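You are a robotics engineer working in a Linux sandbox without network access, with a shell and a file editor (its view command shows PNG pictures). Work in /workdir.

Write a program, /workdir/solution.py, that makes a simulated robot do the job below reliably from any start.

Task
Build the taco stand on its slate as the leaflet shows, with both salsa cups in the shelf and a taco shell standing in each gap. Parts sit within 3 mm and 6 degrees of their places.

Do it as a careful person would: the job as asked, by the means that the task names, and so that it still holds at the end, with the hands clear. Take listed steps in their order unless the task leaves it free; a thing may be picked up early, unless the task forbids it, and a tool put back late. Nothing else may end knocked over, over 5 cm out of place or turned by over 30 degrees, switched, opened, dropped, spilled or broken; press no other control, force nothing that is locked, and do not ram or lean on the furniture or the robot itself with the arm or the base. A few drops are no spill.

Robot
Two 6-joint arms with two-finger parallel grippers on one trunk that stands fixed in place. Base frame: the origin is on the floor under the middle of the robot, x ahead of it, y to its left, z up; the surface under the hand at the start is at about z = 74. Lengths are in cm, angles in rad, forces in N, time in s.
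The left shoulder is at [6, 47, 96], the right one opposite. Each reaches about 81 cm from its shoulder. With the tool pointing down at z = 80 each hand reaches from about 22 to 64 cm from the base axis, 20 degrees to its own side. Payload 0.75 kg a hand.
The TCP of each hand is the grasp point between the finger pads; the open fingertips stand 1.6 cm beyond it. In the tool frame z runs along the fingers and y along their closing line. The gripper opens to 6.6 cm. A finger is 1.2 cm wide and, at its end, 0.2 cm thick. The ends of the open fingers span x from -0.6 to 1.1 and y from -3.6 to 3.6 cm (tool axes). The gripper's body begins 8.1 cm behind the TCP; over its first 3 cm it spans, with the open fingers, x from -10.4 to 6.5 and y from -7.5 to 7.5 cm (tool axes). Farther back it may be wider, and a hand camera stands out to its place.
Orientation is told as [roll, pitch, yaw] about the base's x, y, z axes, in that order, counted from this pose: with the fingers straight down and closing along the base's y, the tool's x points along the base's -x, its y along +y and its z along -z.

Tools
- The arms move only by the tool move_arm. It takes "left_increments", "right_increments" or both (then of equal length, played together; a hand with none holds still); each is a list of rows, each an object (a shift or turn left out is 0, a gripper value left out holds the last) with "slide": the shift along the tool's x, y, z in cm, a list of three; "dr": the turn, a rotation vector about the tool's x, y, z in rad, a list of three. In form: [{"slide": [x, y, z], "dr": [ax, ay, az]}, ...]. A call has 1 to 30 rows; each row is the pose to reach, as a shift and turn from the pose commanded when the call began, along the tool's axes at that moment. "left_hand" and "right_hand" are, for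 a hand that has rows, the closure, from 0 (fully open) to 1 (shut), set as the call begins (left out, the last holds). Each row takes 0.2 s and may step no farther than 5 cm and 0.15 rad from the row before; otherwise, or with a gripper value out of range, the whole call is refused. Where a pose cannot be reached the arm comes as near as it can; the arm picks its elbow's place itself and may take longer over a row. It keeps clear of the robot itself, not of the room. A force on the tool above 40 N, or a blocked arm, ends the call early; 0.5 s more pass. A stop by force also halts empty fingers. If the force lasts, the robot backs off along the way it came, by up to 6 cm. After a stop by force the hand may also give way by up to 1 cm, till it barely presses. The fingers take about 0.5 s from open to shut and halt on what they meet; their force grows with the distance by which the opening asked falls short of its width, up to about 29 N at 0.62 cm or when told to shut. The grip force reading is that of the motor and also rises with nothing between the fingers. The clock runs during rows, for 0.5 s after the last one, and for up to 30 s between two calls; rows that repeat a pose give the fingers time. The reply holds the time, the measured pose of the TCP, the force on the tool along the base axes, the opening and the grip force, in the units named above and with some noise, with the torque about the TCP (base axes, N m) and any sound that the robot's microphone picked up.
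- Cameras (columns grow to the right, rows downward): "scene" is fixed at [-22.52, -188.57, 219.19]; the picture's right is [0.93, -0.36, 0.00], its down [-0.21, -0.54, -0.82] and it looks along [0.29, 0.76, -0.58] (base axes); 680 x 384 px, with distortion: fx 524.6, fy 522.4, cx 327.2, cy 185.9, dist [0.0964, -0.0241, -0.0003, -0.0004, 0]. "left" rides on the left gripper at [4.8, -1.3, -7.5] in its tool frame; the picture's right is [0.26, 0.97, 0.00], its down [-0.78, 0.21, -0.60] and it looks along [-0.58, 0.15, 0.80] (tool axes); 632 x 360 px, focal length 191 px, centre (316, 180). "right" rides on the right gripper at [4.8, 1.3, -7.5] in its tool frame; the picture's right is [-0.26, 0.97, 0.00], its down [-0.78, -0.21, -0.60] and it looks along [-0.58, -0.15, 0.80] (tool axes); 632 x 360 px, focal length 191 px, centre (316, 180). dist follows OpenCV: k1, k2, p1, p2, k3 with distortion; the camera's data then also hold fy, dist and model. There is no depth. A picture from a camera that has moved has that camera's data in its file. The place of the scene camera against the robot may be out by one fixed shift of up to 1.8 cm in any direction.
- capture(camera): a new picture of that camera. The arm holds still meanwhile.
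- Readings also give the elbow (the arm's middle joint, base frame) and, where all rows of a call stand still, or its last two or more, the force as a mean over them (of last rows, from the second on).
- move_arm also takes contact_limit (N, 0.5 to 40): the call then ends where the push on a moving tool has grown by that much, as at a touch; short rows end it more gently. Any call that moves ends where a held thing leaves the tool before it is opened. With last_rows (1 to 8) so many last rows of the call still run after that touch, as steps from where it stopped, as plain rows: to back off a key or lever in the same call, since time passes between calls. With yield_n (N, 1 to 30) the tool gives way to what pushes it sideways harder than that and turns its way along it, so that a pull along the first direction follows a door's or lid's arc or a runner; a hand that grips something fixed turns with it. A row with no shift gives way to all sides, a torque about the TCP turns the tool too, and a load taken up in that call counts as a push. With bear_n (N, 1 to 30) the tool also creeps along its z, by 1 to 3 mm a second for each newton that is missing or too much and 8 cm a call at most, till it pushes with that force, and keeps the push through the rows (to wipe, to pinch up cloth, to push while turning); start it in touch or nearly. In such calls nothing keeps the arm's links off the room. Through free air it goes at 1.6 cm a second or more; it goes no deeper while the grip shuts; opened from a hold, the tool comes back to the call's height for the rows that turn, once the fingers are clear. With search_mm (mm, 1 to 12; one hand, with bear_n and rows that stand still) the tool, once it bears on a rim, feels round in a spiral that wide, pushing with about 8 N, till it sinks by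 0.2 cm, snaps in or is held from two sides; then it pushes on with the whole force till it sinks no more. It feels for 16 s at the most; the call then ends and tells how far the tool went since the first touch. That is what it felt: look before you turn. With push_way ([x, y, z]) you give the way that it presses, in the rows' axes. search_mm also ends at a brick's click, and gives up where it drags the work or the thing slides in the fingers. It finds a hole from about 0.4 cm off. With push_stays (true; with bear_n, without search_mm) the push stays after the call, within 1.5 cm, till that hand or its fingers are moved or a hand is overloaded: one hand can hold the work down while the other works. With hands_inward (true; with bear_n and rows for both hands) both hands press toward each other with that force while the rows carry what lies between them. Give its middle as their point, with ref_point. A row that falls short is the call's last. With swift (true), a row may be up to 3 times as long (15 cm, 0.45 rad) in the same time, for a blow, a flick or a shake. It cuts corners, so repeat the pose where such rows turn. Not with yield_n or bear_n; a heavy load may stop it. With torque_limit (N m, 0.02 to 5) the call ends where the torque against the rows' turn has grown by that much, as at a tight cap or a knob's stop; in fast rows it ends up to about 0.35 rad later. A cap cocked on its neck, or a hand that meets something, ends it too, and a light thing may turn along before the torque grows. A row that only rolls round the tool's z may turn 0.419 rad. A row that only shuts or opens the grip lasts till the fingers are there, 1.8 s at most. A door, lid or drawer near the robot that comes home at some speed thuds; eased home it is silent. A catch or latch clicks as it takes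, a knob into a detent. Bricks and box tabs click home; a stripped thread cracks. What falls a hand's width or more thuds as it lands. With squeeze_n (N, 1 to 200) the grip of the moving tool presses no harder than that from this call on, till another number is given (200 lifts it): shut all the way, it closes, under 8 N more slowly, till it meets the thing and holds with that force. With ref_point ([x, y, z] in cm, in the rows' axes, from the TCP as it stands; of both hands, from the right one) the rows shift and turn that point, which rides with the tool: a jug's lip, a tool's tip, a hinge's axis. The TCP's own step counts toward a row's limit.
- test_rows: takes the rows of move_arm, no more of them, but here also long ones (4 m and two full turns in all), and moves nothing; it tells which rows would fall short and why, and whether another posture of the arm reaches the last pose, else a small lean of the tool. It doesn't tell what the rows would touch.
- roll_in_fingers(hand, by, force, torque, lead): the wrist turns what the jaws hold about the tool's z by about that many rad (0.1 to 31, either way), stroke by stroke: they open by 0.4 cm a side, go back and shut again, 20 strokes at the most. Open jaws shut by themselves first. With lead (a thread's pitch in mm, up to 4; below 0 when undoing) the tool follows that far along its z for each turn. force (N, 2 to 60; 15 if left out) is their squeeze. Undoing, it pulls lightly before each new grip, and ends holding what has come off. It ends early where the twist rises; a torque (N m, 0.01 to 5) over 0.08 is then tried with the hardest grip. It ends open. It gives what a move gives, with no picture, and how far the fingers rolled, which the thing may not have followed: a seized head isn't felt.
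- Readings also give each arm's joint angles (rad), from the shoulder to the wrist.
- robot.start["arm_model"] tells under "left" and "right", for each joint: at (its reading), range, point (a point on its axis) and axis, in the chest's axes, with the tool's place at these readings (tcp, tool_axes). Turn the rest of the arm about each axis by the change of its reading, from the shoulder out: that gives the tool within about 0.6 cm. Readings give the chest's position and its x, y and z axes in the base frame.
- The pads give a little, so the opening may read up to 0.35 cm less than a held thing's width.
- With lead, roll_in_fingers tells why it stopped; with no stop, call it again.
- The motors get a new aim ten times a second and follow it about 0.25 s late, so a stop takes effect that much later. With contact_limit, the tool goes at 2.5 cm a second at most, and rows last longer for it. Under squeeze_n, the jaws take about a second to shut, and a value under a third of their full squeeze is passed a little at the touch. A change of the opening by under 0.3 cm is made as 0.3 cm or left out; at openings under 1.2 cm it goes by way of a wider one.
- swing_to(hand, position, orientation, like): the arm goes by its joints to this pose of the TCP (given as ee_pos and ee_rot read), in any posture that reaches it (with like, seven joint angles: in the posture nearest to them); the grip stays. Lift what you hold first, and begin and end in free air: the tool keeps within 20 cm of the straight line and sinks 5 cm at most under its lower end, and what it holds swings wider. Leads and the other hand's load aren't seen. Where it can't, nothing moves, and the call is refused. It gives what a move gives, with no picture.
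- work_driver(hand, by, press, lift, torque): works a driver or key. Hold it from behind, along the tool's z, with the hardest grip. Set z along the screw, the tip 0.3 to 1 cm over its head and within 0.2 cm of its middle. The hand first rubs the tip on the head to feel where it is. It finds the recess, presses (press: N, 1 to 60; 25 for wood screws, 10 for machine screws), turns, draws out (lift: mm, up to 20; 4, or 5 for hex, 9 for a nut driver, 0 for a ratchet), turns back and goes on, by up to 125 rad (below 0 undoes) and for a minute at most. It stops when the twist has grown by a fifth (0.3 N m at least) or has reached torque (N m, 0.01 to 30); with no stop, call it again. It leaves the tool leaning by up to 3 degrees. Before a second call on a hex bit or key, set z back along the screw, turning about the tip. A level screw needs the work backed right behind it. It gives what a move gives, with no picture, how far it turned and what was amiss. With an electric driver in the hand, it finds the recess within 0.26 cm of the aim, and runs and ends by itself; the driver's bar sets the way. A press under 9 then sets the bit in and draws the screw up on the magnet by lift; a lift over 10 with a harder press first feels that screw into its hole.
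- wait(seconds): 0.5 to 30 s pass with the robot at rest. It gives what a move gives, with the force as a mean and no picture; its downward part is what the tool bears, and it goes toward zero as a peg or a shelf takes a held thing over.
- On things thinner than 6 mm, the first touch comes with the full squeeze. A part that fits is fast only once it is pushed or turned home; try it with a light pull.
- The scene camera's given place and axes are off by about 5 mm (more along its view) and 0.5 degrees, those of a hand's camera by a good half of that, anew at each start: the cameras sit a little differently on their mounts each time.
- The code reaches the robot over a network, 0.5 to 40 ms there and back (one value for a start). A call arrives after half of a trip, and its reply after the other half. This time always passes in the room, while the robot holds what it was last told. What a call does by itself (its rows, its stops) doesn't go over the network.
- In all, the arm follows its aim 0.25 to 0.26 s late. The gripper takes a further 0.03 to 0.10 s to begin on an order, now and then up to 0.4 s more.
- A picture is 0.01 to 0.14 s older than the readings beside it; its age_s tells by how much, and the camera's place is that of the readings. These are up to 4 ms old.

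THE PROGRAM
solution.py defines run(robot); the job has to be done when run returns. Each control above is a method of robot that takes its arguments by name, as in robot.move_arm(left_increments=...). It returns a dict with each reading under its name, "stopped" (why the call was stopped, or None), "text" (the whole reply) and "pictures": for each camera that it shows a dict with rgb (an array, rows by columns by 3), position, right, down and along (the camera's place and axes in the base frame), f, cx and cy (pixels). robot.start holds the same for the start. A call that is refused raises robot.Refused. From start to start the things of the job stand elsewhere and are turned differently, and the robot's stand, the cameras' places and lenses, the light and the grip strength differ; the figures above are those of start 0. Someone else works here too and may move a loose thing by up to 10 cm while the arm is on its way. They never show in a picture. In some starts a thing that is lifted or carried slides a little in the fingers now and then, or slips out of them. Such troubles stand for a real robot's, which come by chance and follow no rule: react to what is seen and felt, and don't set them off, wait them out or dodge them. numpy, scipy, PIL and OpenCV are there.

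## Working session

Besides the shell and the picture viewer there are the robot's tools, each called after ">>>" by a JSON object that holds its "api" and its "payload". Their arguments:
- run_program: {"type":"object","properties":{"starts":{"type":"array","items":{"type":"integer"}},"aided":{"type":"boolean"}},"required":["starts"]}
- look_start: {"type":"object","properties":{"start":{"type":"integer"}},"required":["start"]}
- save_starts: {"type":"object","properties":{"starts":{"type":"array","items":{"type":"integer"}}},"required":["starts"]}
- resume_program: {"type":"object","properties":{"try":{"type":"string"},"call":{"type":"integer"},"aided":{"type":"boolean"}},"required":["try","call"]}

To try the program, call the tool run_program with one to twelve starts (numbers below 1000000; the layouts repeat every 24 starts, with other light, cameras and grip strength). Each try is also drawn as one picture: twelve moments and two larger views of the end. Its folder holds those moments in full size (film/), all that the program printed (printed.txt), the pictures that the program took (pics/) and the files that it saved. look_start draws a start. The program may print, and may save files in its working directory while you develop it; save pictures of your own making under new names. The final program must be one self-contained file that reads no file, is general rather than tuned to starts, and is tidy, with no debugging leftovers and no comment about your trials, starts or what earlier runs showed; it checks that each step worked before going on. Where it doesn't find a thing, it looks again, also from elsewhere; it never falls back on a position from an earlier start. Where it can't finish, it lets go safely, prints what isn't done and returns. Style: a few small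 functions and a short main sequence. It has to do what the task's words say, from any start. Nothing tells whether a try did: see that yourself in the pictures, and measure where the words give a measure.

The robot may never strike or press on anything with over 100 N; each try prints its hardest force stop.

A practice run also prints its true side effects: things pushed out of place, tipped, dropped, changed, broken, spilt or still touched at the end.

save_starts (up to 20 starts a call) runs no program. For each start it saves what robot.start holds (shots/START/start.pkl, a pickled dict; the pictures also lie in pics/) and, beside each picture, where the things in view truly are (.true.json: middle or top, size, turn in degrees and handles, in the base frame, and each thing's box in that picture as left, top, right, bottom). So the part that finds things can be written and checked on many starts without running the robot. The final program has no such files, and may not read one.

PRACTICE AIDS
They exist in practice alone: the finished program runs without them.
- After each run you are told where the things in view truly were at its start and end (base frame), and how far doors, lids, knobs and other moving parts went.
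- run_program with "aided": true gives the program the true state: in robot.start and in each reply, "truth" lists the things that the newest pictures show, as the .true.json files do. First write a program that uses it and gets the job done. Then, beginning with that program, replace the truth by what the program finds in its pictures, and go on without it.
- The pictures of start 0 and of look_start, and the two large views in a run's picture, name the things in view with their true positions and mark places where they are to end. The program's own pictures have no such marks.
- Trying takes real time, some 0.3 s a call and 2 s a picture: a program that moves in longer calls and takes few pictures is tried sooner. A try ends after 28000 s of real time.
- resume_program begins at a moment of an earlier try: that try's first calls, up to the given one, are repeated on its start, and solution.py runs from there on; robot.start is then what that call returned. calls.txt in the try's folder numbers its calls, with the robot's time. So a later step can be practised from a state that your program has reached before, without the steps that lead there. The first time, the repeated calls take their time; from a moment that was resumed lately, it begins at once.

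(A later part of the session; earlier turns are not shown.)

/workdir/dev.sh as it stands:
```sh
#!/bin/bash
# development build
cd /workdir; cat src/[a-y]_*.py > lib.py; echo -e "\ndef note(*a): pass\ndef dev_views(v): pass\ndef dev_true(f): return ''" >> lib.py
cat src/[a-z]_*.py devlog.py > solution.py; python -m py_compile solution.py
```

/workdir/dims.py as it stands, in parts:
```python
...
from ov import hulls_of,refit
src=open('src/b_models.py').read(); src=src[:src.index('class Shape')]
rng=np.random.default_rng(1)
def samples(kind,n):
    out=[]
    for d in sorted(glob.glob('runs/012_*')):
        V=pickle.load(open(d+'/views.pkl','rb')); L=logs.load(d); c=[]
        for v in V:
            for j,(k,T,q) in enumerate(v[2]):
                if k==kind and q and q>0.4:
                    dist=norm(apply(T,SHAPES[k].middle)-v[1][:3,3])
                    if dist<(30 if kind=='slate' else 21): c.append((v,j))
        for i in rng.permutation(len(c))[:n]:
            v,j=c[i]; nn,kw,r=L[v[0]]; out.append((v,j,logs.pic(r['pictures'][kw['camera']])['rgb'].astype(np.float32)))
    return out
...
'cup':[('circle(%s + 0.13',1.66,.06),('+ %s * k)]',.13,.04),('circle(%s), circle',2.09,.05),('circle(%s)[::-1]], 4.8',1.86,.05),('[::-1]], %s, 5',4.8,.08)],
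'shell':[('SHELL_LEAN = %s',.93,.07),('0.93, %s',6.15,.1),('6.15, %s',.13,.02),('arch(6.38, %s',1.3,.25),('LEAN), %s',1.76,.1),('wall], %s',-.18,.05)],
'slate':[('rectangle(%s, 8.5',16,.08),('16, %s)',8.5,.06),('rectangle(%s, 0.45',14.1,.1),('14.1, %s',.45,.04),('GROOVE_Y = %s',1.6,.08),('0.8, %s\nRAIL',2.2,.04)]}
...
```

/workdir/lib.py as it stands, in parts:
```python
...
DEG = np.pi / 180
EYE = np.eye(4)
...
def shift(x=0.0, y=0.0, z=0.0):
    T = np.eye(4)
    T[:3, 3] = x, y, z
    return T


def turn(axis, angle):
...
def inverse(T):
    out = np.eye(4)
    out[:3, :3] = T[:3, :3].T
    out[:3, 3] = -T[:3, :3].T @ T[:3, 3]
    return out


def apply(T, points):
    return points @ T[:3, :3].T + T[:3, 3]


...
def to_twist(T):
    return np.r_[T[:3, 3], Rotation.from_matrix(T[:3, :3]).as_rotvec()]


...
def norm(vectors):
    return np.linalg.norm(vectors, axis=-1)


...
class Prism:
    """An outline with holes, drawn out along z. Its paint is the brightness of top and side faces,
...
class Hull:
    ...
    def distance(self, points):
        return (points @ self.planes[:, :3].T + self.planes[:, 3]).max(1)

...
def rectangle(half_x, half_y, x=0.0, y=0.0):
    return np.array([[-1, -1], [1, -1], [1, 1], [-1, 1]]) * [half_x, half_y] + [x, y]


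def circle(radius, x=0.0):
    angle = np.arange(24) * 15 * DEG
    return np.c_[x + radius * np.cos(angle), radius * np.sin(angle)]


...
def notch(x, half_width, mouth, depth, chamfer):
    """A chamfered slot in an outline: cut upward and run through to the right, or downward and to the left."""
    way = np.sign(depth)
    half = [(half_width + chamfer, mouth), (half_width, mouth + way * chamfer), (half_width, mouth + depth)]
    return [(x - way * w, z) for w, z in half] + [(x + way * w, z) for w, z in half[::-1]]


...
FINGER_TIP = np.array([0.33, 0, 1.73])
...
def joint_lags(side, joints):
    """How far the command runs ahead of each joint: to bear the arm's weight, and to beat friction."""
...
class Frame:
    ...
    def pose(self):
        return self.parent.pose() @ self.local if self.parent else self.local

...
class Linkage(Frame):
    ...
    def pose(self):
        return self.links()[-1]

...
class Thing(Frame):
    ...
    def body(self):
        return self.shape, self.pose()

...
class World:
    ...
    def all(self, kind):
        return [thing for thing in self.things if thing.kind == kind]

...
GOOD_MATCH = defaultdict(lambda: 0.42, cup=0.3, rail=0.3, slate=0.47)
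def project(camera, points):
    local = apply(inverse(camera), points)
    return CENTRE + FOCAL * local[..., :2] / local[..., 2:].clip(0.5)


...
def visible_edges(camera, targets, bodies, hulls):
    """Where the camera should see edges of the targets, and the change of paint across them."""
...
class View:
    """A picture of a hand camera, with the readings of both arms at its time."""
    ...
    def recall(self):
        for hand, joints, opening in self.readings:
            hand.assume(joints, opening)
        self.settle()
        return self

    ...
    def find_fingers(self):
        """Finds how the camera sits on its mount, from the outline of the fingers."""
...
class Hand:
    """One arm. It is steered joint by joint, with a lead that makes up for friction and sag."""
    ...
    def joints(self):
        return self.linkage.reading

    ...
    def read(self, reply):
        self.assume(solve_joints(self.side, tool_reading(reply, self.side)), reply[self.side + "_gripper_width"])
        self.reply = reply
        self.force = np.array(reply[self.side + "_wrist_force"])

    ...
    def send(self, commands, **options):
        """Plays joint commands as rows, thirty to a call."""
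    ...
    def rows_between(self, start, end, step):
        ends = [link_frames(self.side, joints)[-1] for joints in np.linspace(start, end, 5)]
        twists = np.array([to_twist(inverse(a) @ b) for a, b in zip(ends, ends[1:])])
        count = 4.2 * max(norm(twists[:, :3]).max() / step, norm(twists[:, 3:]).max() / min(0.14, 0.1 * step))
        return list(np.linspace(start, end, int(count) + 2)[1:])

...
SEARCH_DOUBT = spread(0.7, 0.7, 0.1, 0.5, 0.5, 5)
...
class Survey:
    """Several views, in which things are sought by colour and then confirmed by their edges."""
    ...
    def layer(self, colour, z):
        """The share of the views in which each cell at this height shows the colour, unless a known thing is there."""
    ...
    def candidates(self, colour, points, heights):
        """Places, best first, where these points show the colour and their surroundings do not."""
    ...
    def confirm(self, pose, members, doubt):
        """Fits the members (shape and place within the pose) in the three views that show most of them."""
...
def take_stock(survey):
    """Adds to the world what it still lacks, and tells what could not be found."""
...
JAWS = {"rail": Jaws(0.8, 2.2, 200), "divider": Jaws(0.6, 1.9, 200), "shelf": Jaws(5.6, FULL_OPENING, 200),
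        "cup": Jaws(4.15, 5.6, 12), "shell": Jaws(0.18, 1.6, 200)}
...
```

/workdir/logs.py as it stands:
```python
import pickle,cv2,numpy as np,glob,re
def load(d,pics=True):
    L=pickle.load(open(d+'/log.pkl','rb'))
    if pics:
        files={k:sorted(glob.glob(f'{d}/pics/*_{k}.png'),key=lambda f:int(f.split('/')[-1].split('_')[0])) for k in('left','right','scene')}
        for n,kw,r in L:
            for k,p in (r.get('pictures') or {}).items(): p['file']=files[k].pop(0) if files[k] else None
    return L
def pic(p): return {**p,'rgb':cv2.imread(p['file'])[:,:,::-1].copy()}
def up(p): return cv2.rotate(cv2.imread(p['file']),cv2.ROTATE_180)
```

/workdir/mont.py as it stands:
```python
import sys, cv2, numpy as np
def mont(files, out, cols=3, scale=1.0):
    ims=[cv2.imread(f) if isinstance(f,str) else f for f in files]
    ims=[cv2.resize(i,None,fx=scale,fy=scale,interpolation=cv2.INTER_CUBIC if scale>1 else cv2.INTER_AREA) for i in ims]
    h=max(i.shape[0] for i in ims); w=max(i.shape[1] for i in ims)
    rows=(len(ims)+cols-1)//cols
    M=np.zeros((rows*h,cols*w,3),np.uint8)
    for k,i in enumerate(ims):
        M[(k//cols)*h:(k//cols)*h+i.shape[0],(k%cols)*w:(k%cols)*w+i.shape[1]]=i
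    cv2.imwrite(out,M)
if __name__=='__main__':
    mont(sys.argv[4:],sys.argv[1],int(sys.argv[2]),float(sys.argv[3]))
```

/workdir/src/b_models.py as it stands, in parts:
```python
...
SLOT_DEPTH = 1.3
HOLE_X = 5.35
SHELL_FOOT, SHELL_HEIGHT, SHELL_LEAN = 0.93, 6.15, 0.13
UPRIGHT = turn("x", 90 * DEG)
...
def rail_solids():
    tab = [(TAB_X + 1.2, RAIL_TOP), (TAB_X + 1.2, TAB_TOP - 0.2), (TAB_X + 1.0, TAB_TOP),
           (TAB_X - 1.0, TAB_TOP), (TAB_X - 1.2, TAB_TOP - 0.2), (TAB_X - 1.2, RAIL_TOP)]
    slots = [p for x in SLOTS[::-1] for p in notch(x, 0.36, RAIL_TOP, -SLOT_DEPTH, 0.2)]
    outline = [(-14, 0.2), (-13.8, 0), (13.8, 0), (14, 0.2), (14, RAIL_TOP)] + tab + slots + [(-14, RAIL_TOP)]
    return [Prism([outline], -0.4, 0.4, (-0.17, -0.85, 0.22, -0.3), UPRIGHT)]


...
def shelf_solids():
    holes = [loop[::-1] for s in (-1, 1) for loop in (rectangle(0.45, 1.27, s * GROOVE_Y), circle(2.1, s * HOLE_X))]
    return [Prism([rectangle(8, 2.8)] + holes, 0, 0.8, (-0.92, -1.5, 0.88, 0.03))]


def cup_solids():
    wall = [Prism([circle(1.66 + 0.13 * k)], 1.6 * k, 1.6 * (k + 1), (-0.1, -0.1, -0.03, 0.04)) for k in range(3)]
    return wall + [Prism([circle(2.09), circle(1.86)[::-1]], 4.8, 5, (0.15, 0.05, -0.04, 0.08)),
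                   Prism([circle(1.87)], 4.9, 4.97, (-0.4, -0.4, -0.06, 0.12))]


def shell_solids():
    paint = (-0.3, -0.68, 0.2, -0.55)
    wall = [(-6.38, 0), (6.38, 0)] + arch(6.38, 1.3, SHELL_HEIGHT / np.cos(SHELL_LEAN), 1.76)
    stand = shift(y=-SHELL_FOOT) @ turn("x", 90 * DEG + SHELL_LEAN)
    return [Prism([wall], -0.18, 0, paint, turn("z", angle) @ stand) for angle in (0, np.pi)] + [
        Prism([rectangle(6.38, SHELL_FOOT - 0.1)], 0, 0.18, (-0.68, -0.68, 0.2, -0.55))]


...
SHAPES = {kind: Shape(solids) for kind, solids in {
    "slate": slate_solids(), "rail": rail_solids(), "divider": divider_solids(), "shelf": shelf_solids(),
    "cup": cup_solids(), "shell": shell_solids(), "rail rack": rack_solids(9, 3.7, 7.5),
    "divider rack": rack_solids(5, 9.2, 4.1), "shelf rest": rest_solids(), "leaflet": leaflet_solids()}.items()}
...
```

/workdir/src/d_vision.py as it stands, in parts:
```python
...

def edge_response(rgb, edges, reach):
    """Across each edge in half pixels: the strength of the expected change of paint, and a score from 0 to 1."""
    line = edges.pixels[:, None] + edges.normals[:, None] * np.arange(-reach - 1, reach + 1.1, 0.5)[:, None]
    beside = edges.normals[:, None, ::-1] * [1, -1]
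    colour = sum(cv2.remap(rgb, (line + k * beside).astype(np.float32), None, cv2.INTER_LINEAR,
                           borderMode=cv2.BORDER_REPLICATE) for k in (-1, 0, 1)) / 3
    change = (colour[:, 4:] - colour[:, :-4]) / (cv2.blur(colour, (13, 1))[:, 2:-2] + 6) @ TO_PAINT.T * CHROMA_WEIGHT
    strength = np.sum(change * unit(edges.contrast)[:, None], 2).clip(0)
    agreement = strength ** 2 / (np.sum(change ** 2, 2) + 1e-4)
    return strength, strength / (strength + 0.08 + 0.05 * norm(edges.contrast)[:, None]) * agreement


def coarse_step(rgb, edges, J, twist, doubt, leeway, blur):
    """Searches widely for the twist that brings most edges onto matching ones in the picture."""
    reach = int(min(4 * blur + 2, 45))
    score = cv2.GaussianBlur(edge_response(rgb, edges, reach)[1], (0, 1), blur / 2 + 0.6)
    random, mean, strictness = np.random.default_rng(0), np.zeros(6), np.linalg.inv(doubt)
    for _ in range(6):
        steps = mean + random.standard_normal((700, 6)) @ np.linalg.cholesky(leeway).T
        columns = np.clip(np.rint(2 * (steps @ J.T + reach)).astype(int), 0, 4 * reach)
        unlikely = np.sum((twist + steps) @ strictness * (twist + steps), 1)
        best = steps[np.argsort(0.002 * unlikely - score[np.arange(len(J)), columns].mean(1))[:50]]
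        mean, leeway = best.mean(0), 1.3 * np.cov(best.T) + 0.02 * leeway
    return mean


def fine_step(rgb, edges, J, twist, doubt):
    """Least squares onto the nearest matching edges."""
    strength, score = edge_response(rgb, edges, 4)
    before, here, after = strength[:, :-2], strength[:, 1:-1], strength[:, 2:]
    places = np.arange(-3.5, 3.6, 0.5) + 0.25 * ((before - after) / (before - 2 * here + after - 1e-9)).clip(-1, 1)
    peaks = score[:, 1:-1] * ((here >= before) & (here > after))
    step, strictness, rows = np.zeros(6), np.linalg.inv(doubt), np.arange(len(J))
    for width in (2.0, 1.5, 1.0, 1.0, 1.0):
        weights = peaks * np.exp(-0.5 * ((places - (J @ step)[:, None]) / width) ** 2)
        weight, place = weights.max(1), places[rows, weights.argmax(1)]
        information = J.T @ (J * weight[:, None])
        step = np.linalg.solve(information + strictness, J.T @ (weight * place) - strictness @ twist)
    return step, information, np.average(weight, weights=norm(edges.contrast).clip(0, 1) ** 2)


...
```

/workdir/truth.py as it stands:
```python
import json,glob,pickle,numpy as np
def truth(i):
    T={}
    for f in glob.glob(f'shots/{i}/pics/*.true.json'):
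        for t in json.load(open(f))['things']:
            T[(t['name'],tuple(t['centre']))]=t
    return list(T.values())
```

```bash
cd /workdir && python - <<'E'
s=open('src/d_vision.py').read()
s=s.replace('def edge_response(rgb, edges, reach):','def edge_response(rgb, edges, reach, window):').replace('cv2.blur(colour, (13, 1))','cv2.blur(colour, (window, 1))')
s=s.replace('edge_response(rgb, edges, reach)[1]','edge_response(rgb, edges, reach, 13)[1]').replace('edge_response(rgb, edges, 4)','edge_response(rgb, edges, 4, 41)')
open('src/d_vision.py','w').write(s)
s=open('src/b_models.py').read()
s=s.replace('rectangle(0.45, 1.27, s','rectangle(0.48, 1.26, s').replace('HOLE_X = 5.35','HOLE_X = 5.32').replace('circle(1.66 + 0.13 * k)','circle(1.7 + 0.13 * k)').replace('0.93, 6.15, 0.13','0.91, 6.14, 0.126').replace('notch(x, 0.36,','notch(x, 0.35,')
open('src/b_models.py','w').write(s)
E
./dev.sh; cat sv.py t5.py; export OMP_NUM_THREADS=1; python ov.py cup 012_start62:395 012_start63:412 012_start57:424 012_start57:427
```

```text
# recorded surveys -> world with views
from lib import *
from logs import *
from mont import mont
import json, truth as tr
np.set_printoptions(precision=2,suppress=True,linewidth=200)
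KIND={'slate base':'slate','slotted rail':'rail','green divider':'divider','red cup shelf':'shelf','salsa cup':'cup','taco shell':'shell'}
def true_things(truth):
    return [(KIND[t['name']],shift(t['centre'][0],t['centre'][1],t['foot_top_z'][0])@turn('z',(t['yaw']+(90 if KIND[t['name']] in('shelf','shell') else 0))*DEG)) for t in truth if t['name'] in KIND]
HOME = {side: shift(34, y, 102) @ turn("y", -0.3) @ TOOL_DOWN for side, y in (("left", 36), ("right", -36))}
RUNS=sorted(glob.glob('runs/007_*')+glob.glob('runs/008_*'))
def survey(d):
    n=int(d.split('start')[1]); class_=type('R',(),{})(); class_.start=pickle.load(open(f'shots/{n%24}/start.pkl','rb'))
    w=World(); H={s:Hand(class_,w,s) for s in('left','right')}; views=[]
    for f in sorted(glob.glob(d+'/pics/*t.png'))[2:12]:
        side='left' if 'left' in f else 'right'; p=json.load(open(f[:-3]+'json')); p['rgb']=cv2.imread(f)[:,:,::-1]
        for h in H.values(): h.assume(h.solve(HOME[h.side]),6.6)
        views.append(View(H[side],p))
    return w,H,views,true_things(tr.truth(n%24))
def draw(v,things=None,scale=1.5):
    im=cv2.resize(v.rgb[:,:,::-1].astype(np.uint8),None,fx=scale,fy=scale,interpolation=cv2.INTER_CUBIC)
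    B=[t.body() for t in v.world.things]
    for t in things or v.world.things:
        e=visible_edges(v.camera,[t.body()],B,v.hulls); m=v.matches.get(t)
        for u in e.pixels: cv2.circle(im,tuple(int(x) for x in np.round(((u+.5)*scale-.5)*8)),5,(255,0,255) if m and m.quality>GOOD_MATCH[t.kind] else (0,255,255),-1,cv2.LINE_AA,3)
    return cv2.rotate(im,cv2.ROTATE_180)
from sv import *
import time,sys
ims=[]
for d in RUNS[int(sys.argv[1]):int(sys.argv[2])]:
    w,H,V,TT=survey(d); t0=time.time()
    for v in (V[0],V[4]): v.recall().find_fingers()
    V=[V[i] for i in(5,3,4,1,2,0,6,7,8,9)]
    s=Survey(V); miss=take_stock(s); out=[]
    for t in w.things:
        c=[(norm(T[:3,3]-t.pose()[:3,3]),T) for k,T in TT if k==t.kind]
        if c:
            e,T=min(c,key=lambda x:x[0]); a=to_twist(inverse(T)@t.pose())[5]/DEG; a=0 if t.kind=='cup' else a if t.kind=='rail' else (a+90)%180-90
            out.append((e,abs(a),t.kind))
    l=w.all('leaflet')[0]
    print(d[-2:],miss,'worst %.2f %s'%(max(out)[0],max(out)[2]),'yaw %.1f'%max(o[1] for o in out),'t %.1f'%(time.time()-t0),l and l.pose()[:2,3],flush=True)
    v=V[0].recall(); im=v.rgb[:,:,::-1].astype(np.uint8)
    for u in project(v.camera,apply(l.pose(),np.concatenate([np.linspace(a,b,40) for a,b in l.shape.edges[:,:2]]))): cv2.circle(im,tuple(int(x) for x in u),1,(255,0,255),-1)
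    ims.append(cv2.rotate(im,cv2.ROTATE_180))
mont(ims,'tmp/m%s.png'%sys.argv[1],3,.8)
012_start62:395 right [('cup', np.float64(0.33))]
012_start63:412 right [('cup', np.float64(0.5))]
012_start57:424 right [('cup', np.float64(0.63))]
012_start57:427 right [('cup', np.float64(0.58))]
```

View /workdir/tmp/ov.png

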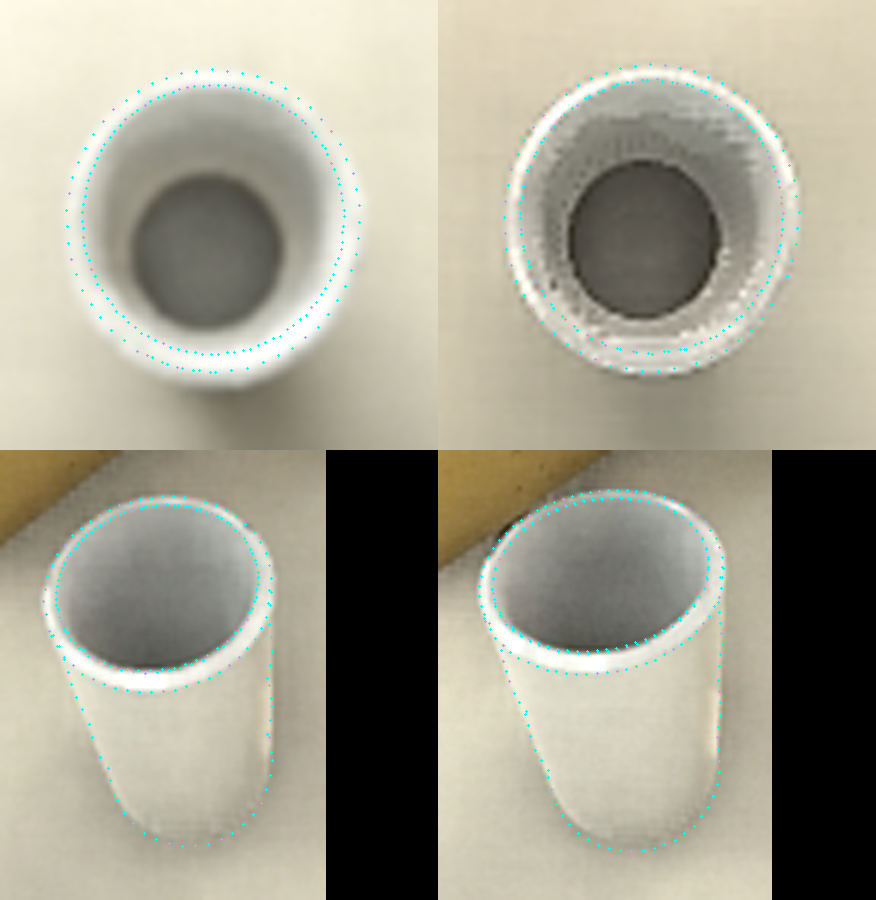

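```bash
cd /workdir && python - <<'E'
s=open('src/b_models.py').read()
a=s.index('def cup_solids'); b=s.index('def shell_solids')
s=s[:a]+'''def cup_solids():
    def ring(outer, inner, low, high, paint):
        return Prism([circle(outer), circle(inner)[::-1]], low, high, paint)
    wall = [ring(outer + 0.13 * k, inner + 0.13 * k, 1.6 * k, 1.6 * (k + 1), paint) for k in range(3)
            for outer, inner, paint in ((1.7, 1.65, (-0.1, -0.1, -0.03, 0.04)), (1.65, 1.5, (-0.4, -0.4, -0.06, 0.12)))]
    return wall + [ring(2.09, 1.84, 4.8, 5, (0.15, 0.05, -0.04, 0.08)), Prism([circle(1.52)], 0, 0.1, (-0.1,) * 2 + (-0.03, 0.04)),
                   Prism([circle(1.49)], 0.1, 0.3, (-1.1, -1.1, -0.04, 0.08))]


'''+s[b:]
open('src/b_models.py','w').write(s)
s=open('dims.py').read()
a=s.index("'cup':["); b=s.index("'shell':[")
s=s[:a]+"'cup':[('((%s, 1.65',1.7,.04),('circle(%s)], 0.1',1.49,.06),('0.1, %s, (-1.1',.3,.15),('ring(%s, 1.84',2.09,.05),('2.09, %s',1.84,.06),('1.65, %s, (',1.5,.05)],\n"+s[b:]
open('dims.py','w').write(s)
E
./dev.sh; cat > rp.py <<'E'
"""recorded tours of new runs -> world with views"""
from lib import *
import logs,glob,pickle,time,sys
from mont import mont
np.set_printoptions(precision=2,suppress=True,linewidth=200)
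KIND={'slate base':'slate','slotted rail':'rail','green divider':'divider','red cup shelf':'shelf','salsa cup':'cup','taco shell':'shell'}
def replay(d,first=0,n=11,w=None,L=None):
    L=L or logs.load(d); R=type('R',(),{})(); R.start=L[0][2]
    if w is None: w=World(); [Hand(R,w,s) for s in('left','right')]
    H={h.side:h for h in w.hands}; V=[]; TT={}
    for name,kw,r in L[max(first,1):]:
        if name=='capture':
            V.append(View(H[kw['camera']],logs.pic(r['pictures'][kw['camera']])))
            if first==0: V[-1].find_fingers()
            for t in r.get('truth') or []:
                if t['name'] in KIND: TT[(KIND[t['name']],*t['centre'])]=t
            if len(V)==n: break
        else:
            for h in H.values(): h.read(r)
    return w,V,TT
def draw(v,things=None,scale=1.0):
    im=cv2.resize(v.rgb[:,:,::-1].astype(np.uint8),None,fx=scale,fy=scale,interpolation=cv2.INTER_CUBIC)
    B=[t.body() for t in v.world.things]
    for t in things or v.world.things:
        e=visible_edges(v.camera,[t.body()],B,v.hulls); m=v.matches.get(t)
        for u in e.pixels: cv2.circle(im,tuple(int(x) for x in np.round(((u+.5)*scale-.5)*8)),5,(255,0,255) if m and m.quality>GOOD_MATCH[t.kind] else (0,255,255),-1,cv2.LINE_AA,3)
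    return cv2.rotate(im,cv2.ROTATE_180)
def errors(w,TT):
    out=[]
    for k in TT:
        c=[norm(apply(t.pose(),t.shape.middle)-k[1:]) for t in w.all(k[0])]; out.append((round(min(c,default=99),1),k))
    return sorted(out)[::-1]
if __name__=='__main__':
    for d in sys.argv[1:]:
        w,V,TT=replay(d); t0=time.time(); miss=take_stock(Survey(V))
        print(d,miss,errors(w,TT)[:2],'t %.0f'%(time.time()-t0),flush=True)
E
export OMP_NUM_THREADS=1; (python dims.py cup > tmp/d1.txt 2>&1 &); python - <<'E'
from rp import *
for d in('runs/012_start54','runs/012_start62'):
    w,V,TT=replay(d); S=Survey(V); miss=take_stock(S); e=errors(w,TT); print(d,miss,e[:2])
    pts=SHAPES['shell'].points
    for p in islice(S.candidates('yellow',pts,[.45*6.1,.8*6.1]),4):
        q,f=S.confirm(p,[(SHAPES['shell'],EYE)],SEARCH_DOUBT); print('  ',p[:2,3],'yaw %.0f'%(np.degrees(np.arctan2(p[1,0],p[0,0]))),'%.2f'%q,f[:2,3])
    L=np.hstack([S.layer('yellow',74+z) for z in(2.7,4.9)]); cv2.imwrite('tmp/l%s.png'%d[-2:],cv2.resize((L*255).astype(np.uint8),None,fx=2,fy=2))
    mont([draw(v.recall()) for v in (V[5],V[10])],'tmp/m%s.png'%d[-2:],2,1)
E
cat tmp/d1.txt; python -c "
import cv2,numpy as np
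a=[cv2.imread('tmp/m%s.png'%k) for k in(54,62)]; cv2.imwrite('tmp/m.png',np.vstack(a))"
```

```text
runs/012_start54 [] [(np.float64(0.6), ('slate', 50.2, 1.1, 74.8)), (np.float64(0.6), ('shell', 68.6, -37.4, 77.1))]
   [ 68.  -37.5] yaw 90 0.78 [ 68.89 -37.84]
   [ 50.5 -40.5] yaw 150 0.62 [ 50.39 -41.95]
   [ 50.5 -29. ] yaw 168 0.58 [ 51.06 -30.28]
   [ 51.5 -23. ] yaw 6 0.54 [ 52.03 -21.6 ]
runs/012_start62 [] [(np.float64(0.4), ('shell', 49.2, -56.1, 77.1)), (np.float64(0.4), ('shell', 37.3, -52.5, 77.1))]
   [ 53. -35.] yaw 0 0.68 [ 54.19 -36.11]
   [ 39.  -37.5] yaw 174 0.70 [ 39.23 -38.75]
   [ 37.5 -51.5] yaw 144 0.63 [ 37.58 -52.83]
   [ 53.5 -37.5] yaw 0 0.66 [ 54.19 -36.11]
cup 32 0.527
  '((%s, 1.65'                   1.70  -0.0013 -0.0090 -> 1.69
  'circle(%s)], 0.1'             1.49  -0.0006 -0.0036 -> 1.47
  '0.1, %s, (-1.1'               0.30  +0.0019 -0.0060 -> 0.15
  'ring(%s, 1.84'                2.09  -0.0236 -0.0024 -> 2.11
  '2.09, %s'                     1.84  -0.0431 -0.0172 -> 1.85
  '1.65, %s, ('                  1.50  -0.0093 -0.0525 -> 1.48
```

View /workdir/tmp/m.png

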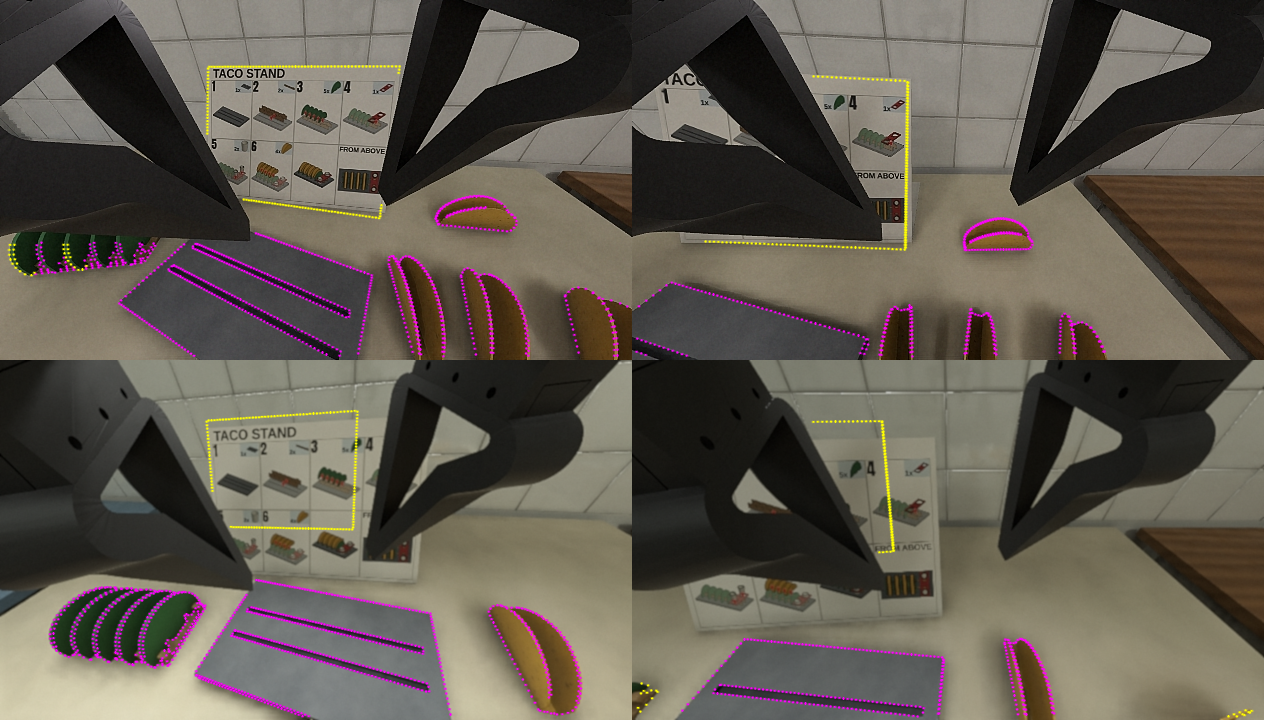

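```bash
cd /workdir && export OMP_NUM_THREADS=1; python - <<'E'
from rp import *
w,V,TT=replay('runs/012_start54'); S=Survey(V); take_stock(S)
l=w.all('leaflet')[0]; print(l.pose()[:2,3], apply(l.pose(),l.shape.middle))
P=shift(79.4,0.1,87.3)@turn('z',-91*DEG)@shift(*-l.shape.middle); print(P[:3,3])
u,v=np.meshgrid(np.arange(-24,24,.1),np.arange(33,-3,-.1)); pts=apply(P@turn('x',61*DEG),np.dstack([u,v,0*u]))
ims=[cv2.remap(x.rgb,project(x.recall().camera,pts).astype(np.float32),None,cv2.INTER_LINEAR)[:,:,::-1].clip(0,170)*1.5 for x in (V[0],V[5])]
for im in ims:
    for a in range(-20,21,10): cv2.line(im,(240+10*a,0),(240+10*a,360),(255,0,255),1)
    for b in range(0,31,10): cv2.line(im,(0,330-10*b),(480,330-10*b),(255,0,255),1)
cv2.imwrite('tmp/m.png',np.hstack(ims))
import truth as tr
for d in sorted(glob.glob('runs/012*')):
    L=logs.load(d,False); T={t['name']:t for n,k,r in L for t in r.get('truth') or []}
    if 'leaflet' in T: print(d[-2:],T['leaflet']['centre'],T['leaflet']['yaw'],T['slate base']['centre'])
E
```

```text
[70.  1.] [77.48  0.48 87.11]
[71.91  0.23 74.19]
49 [83.4, 16.9, 87.3] -98.0 [50.6, 7.6, 74.8]
52 [78.9, 6.7, 87.3] -83.0 [50.5, -4.0, 74.8]
53 [69.8, 7.5, 87.3] -80.0 [44.6, -1.3, 74.8]
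54 [79.4, 0.1, 87.3] -91.0 [50.2, 1.1, 74.8]
55 [78.0, 6.6, 87.3] -97.0 [50.1, -3.0, 74.8]
57 [79.9, -10.1, 87.3] -94.0 [55.1, -4.6, 74.8]
59 [79.4, -3.0, 87.3] -87.0 [52.5, 1.0, 74.8]
60 [77.7, -16.3, 87.3] -92.0 [54.0, -7.9, 74.8]
62 [72.7, -3.2, 87.3] -86.0 [50.4, -8.7, 74.8]
63 [73.8, -5.7, 87.3] -76.0 [44.9, -2.3, 74.8][ WARN:0@9.046] global loadsave.cpp:1063 imwrite_ Unsupported depth image for selected encoder is fallbacked to CV_8U.
```

View /workdir/tmp/m.png

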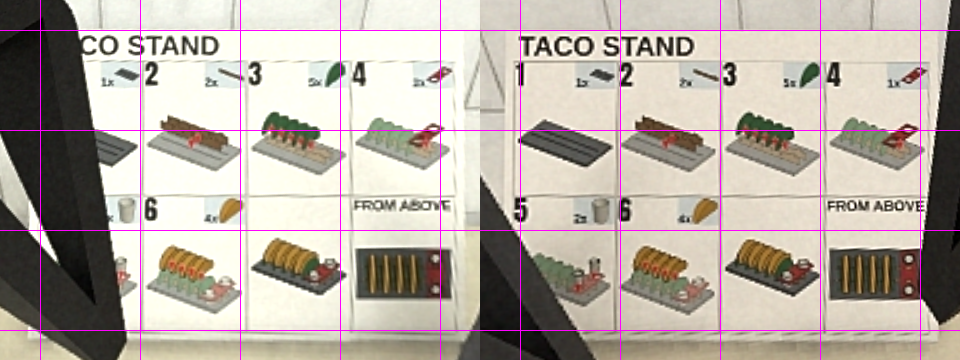

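```bash
cd /workdir && grep -h "shut" runs/012*/notes.txt | sed 's/.*shut \([a-z]*\) .*width \([0-9.]*\) .*/\1 \2/' | sort | uniq -c | tr '\n' ';'; echo; grep -h "DONE shell\|DONE cup" runs/012*/notes.txt | sed 's/.*DONE \([a-z]*\).*TRUE/\1/' | sort | cut -c1-70; grep -h "PLAN shell\|PLAN shelf" runs/012*/notes.txt | cut -c10-120; python - <<'E'
import pickle,glob,numpy as np
from lib import *
# in-hand slips: change of the part's pose against the nearest tool between looks while held
for d in sorted(glob.glob('runs/012*')):
    V=pickle.load(open(d+'/views.pkl','rb')); last={}; out=[]
    for c,cam,things,tools in V:
        for h,(tool,o) in enumerate(tools):
            held=[(k,inverse(tool)@T) for k,T,q in things if q and k in JAWS and -0.3<o-JAWS[k].width<0.02 and SHAPES[k].hull.distance(apply(inverse(T),apply(tool,FINGER_TIP[None]-[0,0,.8])))<0.1]
            if held:
                k,T=held[0]
                if h in last and last[h][0]==k and c-last[h][2]<12:
                    t=to_twist(T@inverse(last[h][1]))
                    if norm(t[:3])>.35 or norm(t[3:])>3*DEG: out.append('%d %s %s %s'%(c,k,t[:3].round(1),(t[3:]/DEG).round(0)))
                last[h]=(k,T,c)
    print(d[-2:],out)
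E
```

```text
      1 cup 3.98;      2 cup 3.99;      1 cup 4.0;      2 cup 4.03;      1 cup 4.04;      2 cup 4.05;      1 cup 4.08;      2 cup 4.09;      2 cup 4.1;      5 divider 0.47;     25 divider 0.48;     27 divider 0.49;      7 divider 0.5;      3 rail 0.7;      4 rail 0.71;      3 rail 0.72;      6 rail 0.73;      6 rail 0.74;      1 rail 0.75;      1 rail 0.76;      7 shelf 5.47;      3 shelf 5.48;      5 shelf 5.49;      1 shelf 5.5;     12 shell 0.13;      4 shell 0.14;      1 shell 0.15;
cup [-0.04 -0.09 0. ] err [-0.05 0.03 0.21] tilt 0
cup [-0.04 -0.16 -0. ] err [-0.05 0.01 0.17] tilt 0
cup [-0.1 0.35 -0. ] err [0.02 -0.19 0.21] tilt 0
cup [-0.17 -0.21 0. ] err [0.08 0.12 0.18] tilt 0
cup [-0.23 -0.06 -0. ] err [0.11 0.05 0.2 ] tilt 0
cup [-0.23 -0.14 0. ] err [0.09 -0.06 0.12] tilt 0
cup [0.03 0.03 -0. ] err [-0.04 0.04 0.3 ] tilt 0
cup [0.03 0.11 0. ] err [-0.02 0.09 0.12] tilt 0
cup [0.04 -0.13 0. ] err [-0.07 0.04 0.18] tilt 0
cup [0.05 -0.12 0. ] err [0.07 0.1 0.16] tilt 0
cup [0.12 0.03 -0. ] err [-0.13 0.07 0.28] tilt 0
cup [0.13 0.01 0. ] err [0.01 0.05 0.25] tilt 0
cup [0.15 0.07 -0. ] err [-0.1 -0.13 0.26] tilt 0
cup [0.22 0.05 0. ] err [-0.17 0.03 0.21] tilt 0
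shell [-0.06 -0.11 0.01] err [0.13 0.06 0.12] tilt 0
shell [-0.1 0.15 0.01] err [0.01 0.08 0.03] tilt 0
shell [-0.19 0.16 0.01] err [0.2 0.02 0.11] tilt 0
shell [-0.24 -0. 0.01] err [0.16 -0.12 0.03] tilt 0
shell [-0.24 0.2 0.01] err [0.06 -0.05 -0.07] tilt 0
shell [-0.29 -0.11 0.01] err [0.05 -0. 0.15] tilt 0
shell [0.06 -0.01 0.01] err [0.07 -0.05 0.06] tilt 0
shell [0.12 0. 0.01] err [0.03 0.01 0.13] tilt 0
shell [0.15 0.01 0.01] err [-0.14 -0.03 0.09] tilt 0
shell [0.17 0. 0.01] err [0.08 0.05 0.07] tilt 0
shell [0.27 -0.02 0.01] err [-0.16 0.04 0.05] tilt 0
] PLAN shelf left 1.8 left 2.4 [34.58 31.1 75.14] tilt [41, 41]
] PLAN shell right 0.6 left 1.4 [51.47 -21.64 74. ] tilt [42, 30]
] PLAN shelf left 1.1 right 1.0 [39.94 30.22 75.15] tilt [29, 41]
] PLAN shell right 0.6 right 2.8 [37.96 -56.87 74. ] tilt [42, 42]
] PLAN shell right 0.2 right 1.6 [68.38 -32.09 73.99] tilt [30, 30]
] PLAN shell right 0.0 right 1.1 [55.31 -44.93 74. ] tilt [16, 16]
] PLAN shelf left 1.2 right 0.9 [26.98 28.96 75.17] tilt [29, 41]
] PLAN shell right 0.6 right 2.7 [38.7 -41.81 73.95] tilt [42, 42]
] PLAN shelf left 1.8 left 2.1 [28.74 29.46 75.17] tilt [41, 41]
] PLAN shell right 1.0 left 1.1 [51.3 -30.39 73.99] tilt [62, 16]
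] PLAN shell right 0.6 left 1.5 [50.57 -42.11 73.98] tilt [42, 30]
] PLAN shell right 3.1 left 1.8 [69.23 -37.96 74. ] tilt [30, 42]
] PLAN shelf left 1.1 right 1.0 [27.22 21.48 75.18] tilt [29, 41]
] PLAN shelf left 1.1 right 1.0 [42.03 28.72 75.14] tilt [29, 41]
] PLAN shell right 0.6 left 1.4 [41.18 -44.24 73.98] tilt [42, 30]
] PLAN shell right 0.7 right 2.4 [46.51 -27.02 73.99] tilt [42, 42]
] PLAN shell right 0.2 right 1.5 [64.55 -48.13 74.01] tilt [30, 30]
s] PLAN shell right 0.0 right 1.2 [58.09 -33.96 73.97] tilt [16, 16]
] PLAN shelf left 1.2 right 0.9 [38.25 24.21 75.14] tilt [29, 41]
] PLAN shelf left 1.2 right 0.9 [26.98 17.83 75.15] tilt [29, 42]
] PLAN shelf left 1.8 right 1.0 [32.99 25.2 75.14] tilt [29, 41]
49 ['109 divider [-0.2 -0.  -0.3] [ 0.  2. -0.]', '227 divider [-0.2 -0.   0.6] [-0.  0.  0.]', '328 shelf [-0.1 -0.   0.1] [ 0.  4. -0.]']
50 ['42 rail [0.  0.  0.2] [-0.  7. -1.]']
52 ['124 divider [ 0.2 -0.  -0.3] [-0. -3. -0.]', '445 cup [-0.1  0.   0. ] [-1.  6.  0.]', '531 shell [-0.3  0.  -0.5] [0. 2. 0.]', '606 shell [-0.3  0.  -0.2] [0. 2. 1.]']
53 ['372 cup [ 0.1  0.  -0.2] [-0.  4.  0.]']
54 ['61 rail [-0.4  0.   0.2] [-1. -0.  0.]', '390 shelf [-0. -0.  0.] [ 0.  3. -0.]', '433 cup [-0.1  0.   0.3] [0. 9. 0.]', '519 shell [-0.1  0.  -0.4] [ 0.  1. -0.]']
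55 ['188 divider [ 0.  -0.  -0.4] [-0. -0. -0.]', '278 divider [ 0.  -0.   0.4] [-0.  1.  0.]', '344 shelf [ 0.1 -0.  -0.1] [ 0. -4.  0.]', '354 shelf [-0.1  0.   0.1] [-0. 10.  0.]', '357 shelf [-0.1 -0.   0.1] [0. 4. 0.]', '369 shelf [-0.1  0.   0.1] [0. 5. 0.]', '459 cup [-0.1 -0.  -0. ] [0. 4. 0.]', '471 cup [ 0.   0.  -0.5] [-0. -0. -0.]']
57 ['75 rail [ 0.   0.1 -0.4] [ 1. -0. -0.]', '578 shell [-0.2  0.  -0.3] [0. 2. 0.]']
58 []
59 ['144 divider [-0.2 -0.  -0.3] [-0.  2.  0.]', '209 divider [-0.2 -0.  -0.1] [-0. -7.  0.]', '264 divider [-0.1  0.   0.3] [-0. -9. -0.]', '357 shelf [ 0.1 -0.  -0. ] [ 0. -7. -0.]']
60 []
62 ['376 shelf [-0.4  0.  -0. ] [ 0. 10. -0.]']
63 ['390 cup [-0.1  0.  -0.1] [-1.  7.  0.]']
```

```bash
cd /workdir && python - <<'E'
import re,glob,numpy as np,pickle
num=r'(-?[\d.]+)'
def nums(s): return [float(x) for x in re.findall(r'-?\d+\.?\d*',s)]
k=0
for d in sorted(glob.glob('runs/012*')):
    kind=None; row=[]
    for l in open(d+'/notes.txt'):
        if 'PLAN' in l: kind=l.split()[3]; row=[]
        if kind in('cup','shell') and ' press ' in l:
            v=nums(l.split('press')[1]); row.append('%.1f:(%+.2f %+.2f %+.2f)'%(v[2],v[4]-v[0],v[5]-v[1],v[6]-v[2]))
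        if 'DONE' in l and row and k<17: print(d[-2:],kind,*row[:6]); k+=1
F=set()
for d in sorted(glob.glob('runs/012*')):
    for n,kw,r in pickle.load(open(d+'/log.pkl','rb'))[:30]:
        for c,p in (r.get('pictures') or {}).items():
            if c!='scene': F.add((round(p['f'],1),p['cx'],p['cy'],'dist' in p))
print(F)
E
```

```text
49 cup 2.8:(-0.27 -0.10 +0.55) 2.4:(-0.18 +0.12 +0.16) 1.8:(-0.02 +0.17 +0.06) 1.2:(+0.03 +0.06 +0.05) 0.6:(-0.02 +0.10 +0.02) -0.1:(-0.16 +0.09 +0.44)
49 cup 2.9:(-0.08 +0.07 +0.10) 2.1:(-0.09 +0.06 +0.07) 1.5:(-0.06 +0.05 +0.12) 0.9:(-0.04 +0.08 +0.16) 0.5:(-0.02 +0.06 +0.14) -0.1:(-0.11 -0.14 +0.38)
49 shell 0.0:(-0.04 +0.02 +0.07) -0.2:(-0.13 +0.07 +0.17)
52 cup 2.7:(-0.16 -0.03 -0.12) 1.8:(-0.19 +0.02 -0.01) 1.1:(-0.06 +0.05 +0.06) 0.6:(-0.08 -0.03 +0.07) -0.0:(-0.07 -0.04 +0.20) -0.2:(-0.01 -0.08 +0.41)
52 cup 2.8:(-0.00 +0.02 +0.07) 2.0:(+0.02 +0.03 -0.05) 1.3:(-0.02 +0.03 +0.00) 0.7:(-0.04 -0.03 +0.08) 0.1:(-0.13 -0.02 +0.06) -0.2:(+0.01 -0.05 +0.34)
52 shell 0.3:(+0.10 -0.02 +0.01) -0.2:(+0.13 -0.07 +0.38) 0.1:(+0.08 +0.02 +0.42) 0.1:(+0.14 -0.01 +0.29) -0.1:(+0.18 -0.04 +0.29)
52 shell 0.4:(-0.06 -0.08 +0.15) -0.1:(-0.10 -0.05 +0.29) -0.2:(-0.15 -0.12 +0.45) 0.6:(-0.02 +0.08 -0.10) -0.2:(-0.17 -0.11 +0.42) -0.2:(-0.23 -0.13 +0.46)
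52 shell 0.2:(+0.04 +0.06 +0.09) -0.2:(+0.21 +0.11 +0.29) 0.1:(+0.19 +0.09 +0.04) -0.2:(+0.25 +0.10 +0.35) -0.0:(+0.11 -0.03 +0.17) -0.2:(+0.19 +0.13 +0.42)
53 cup 2.7:(-0.13 -0.01 +0.07) 1.9:(-0.13 -0.04 +0.07) 1.4:(-0.14 -0.01 +0.08) 0.8:(-0.11 -0.04 +0.08) 0.2:(-0.10 -0.01 +0.10) -0.2:(-0.13 -0.13 +0.44)
53 cup 2.8:(-0.04 +0.09 +0.04) 2.0:(-0.03 +0.05 +0.05) 1.4:(-0.01 +0.08 +0.09) 0.8:(-0.04 +0.06 +0.07) 0.3:(-0.02 +0.01 +0.10) -0.2:(-0.11 +0.08 +0.54)
54 cup 2.9:(-0.22 +0.02 -0.02) 2.0:(-0.14 -0.09 -0.14) 1.2:(-0.00 -0.07 -0.09) 0.5:(-0.16 -0.15 -0.15) -0.2:(-0.08 +0.04 +0.51) -0.2:(-0.08 +0.22 +0.40)
54 cup 2.9:(-0.07 +0.01 +0.09) 2.1:(-0.03 -0.12 +0.20) 1.6:(-0.03 -0.07 +0.09) 1.1:(+0.00 -0.02 +0.16) 0.6:(-0.08 +0.01 +0.09) -0.0:(-0.05 +0.01 +0.08)
54 shell 0.1:(+0.03 +0.05 +0.10) -0.2:(+0.06 +0.02 +0.36)
54 shell 0.0:(+0.04 +0.03 +0.01)
54 shell 0.1:(-0.08 -0.03 -0.01) -0.2:(-0.15 +0.00 +0.33)
55 cup 2.9:(-0.04 +0.04 +0.01) 2.0:(+0.04 +0.07 +0.01) 1.4:(-0.04 +0.07 +0.00) 0.8:(-0.05 +0.10 -0.02) 0.1:(-0.13 +0.02 +0.13) -0.2:(-0.16 -0.03 +0.45)
55 cup 2.7:(-0.03 +0.08 +0.06) 1.9:(-0.16 +0.01 +0.05) 1.3:(-0.17 -0.08 +0.14) 0.8:(-0.09 -0.04 +0.15) 0.3:(-0.08 -0.01 +0.03) -0.2:(-0.06 -0.06 +0.10)
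{(191.2, 316.0, 180.0, False)}
```

```bash
cd /workdir && cat lib.py > solution.py && cat >> solution.py <<'E'
def run(robot):
    np.set_printoptions(precision=2,suppress=True)
    w=World(); H=[Hand(robot,w,s) for s in('left','right')]; h=H[0]
    h.command=h.joints.copy(); j0=h.joints.copy(); print('sag',joint_lags('left',j0)[0]/DEG)
    h.send([h.command]*8); print('rest',(h.joints-j0)/DEG)
    out=[]
    for s in (1,-1,1,-1):
        h.send(h.rows_between(h.command,j0+s*3*DEG*np.array([1,-1,1,1,1,1]),0.7)); out.append((h.command-h.joints)/DEG)
    print('mean lag',np.mean(out,0))
E
```

```text
(no output)
```

>>> {"api": "resume_program", "payload": {"try": "010_start48", "call": 274, "aided": true}}

```text
start 48: the program ran to its end; ended at 505 s after 5 calls; force stops 0; side effects: none; picture: runs/013_start48/film.png
truly, at the start (base frame, cm): slate base middle [48.6, -4.7, 74.8], turned 76.0 degrees; slotted rail middle [27.8, -11.5, 76.7], turned -91.0 degrees; slotted rail middle [32.0, -11.5, 76.7], turned -91.0 degrees; green divider middle [60.9, 33.8, 78.0], turned -19.0 degrees; green divider middle [59.6, 30.2, 78.0], turned -19.0 degrees; green divider middle [58.4, 26.6, 78.0], turned -19.0 degrees; green divider middle [57.1, 23.0, 78.0], turned -19.0 degrees; green divider middle [55.9, 19.4, 78.0], turned -19.0 degrees; red cup shelf middle [26.5, 20.4, 75.6], turned 9.0 degrees; salsa cup middle [26.9, -34.2, 76.5], turned -31.0 degrees; salsa cup middle [34.7, -34.8, 76.5], turned -85.0 degrees; taco shell middle [49.3, -27.2, 77.1], turned -82.0 degrees; taco shell middle [56.3, -53.8, 77.1], turned -54.0 degrees; taco shell middle [45.3, -38.4, 77.1], turned 83.0 degrees; taco shell middle [40.2, -56.5, 77.1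], turned 24.0 degrees; rail rack middle [29.9, -11.5, 74.8], turned -1.0 degrees
truly, at the end (base frame, cm): slate base middle [48.6, -4.7, 74.8], turned 76.0 degrees; slotted rail middle [46.6, -4.1, 76.9], turned -104.0 degrees; slotted rail middle [50.8, -5.1, 76.9], turned -104.0 degrees; green divider middle [51.7, 7.8, 79.0], turned -14.0 degrees; green divider middle [50.6, 3.3, 79.0], turned -14.0 degrees; green divider middle [35.4, 12.6, 74.3], turned -71.0 degrees; green divider middle [48.5, -5.6, 79.0], turned -14.0 degrees; green divider middle [49.5, -1.1, 79.0], turned -14.0 degrees; red cup shelf middle [26.5, 20.4, 75.6], turned 9.0 degrees; salsa cup middle [26.9, -34.2, 76.5], turned -31.0 degrees; salsa cup middle [34.7, -34.8, 76.5], turned -85.0 degrees; taco shell middle [49.3, -27.2, 77.1], turned -82.0 degrees; taco shell middle [56.3, -53.8, 77.1], turned -54.0 degrees; taco shell middle [45.3, -38.4, 77.1], turned 83.0 degrees; taco shell middle [40.2, -56.5, 77.1], turned 24.0 degrees; rail rack middle [29.9, -11.6, 74.8], turned -1.0 degrees
sag [ 0.  -1.1  0.  -0.2  0.   0. ]
rest [-0.01 -0.02  0.09 -0.18 -0.14  0.1 ]
mean lag [ 0.02 -0.41  0.01 -0.08  0.03  0.2 ]
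```

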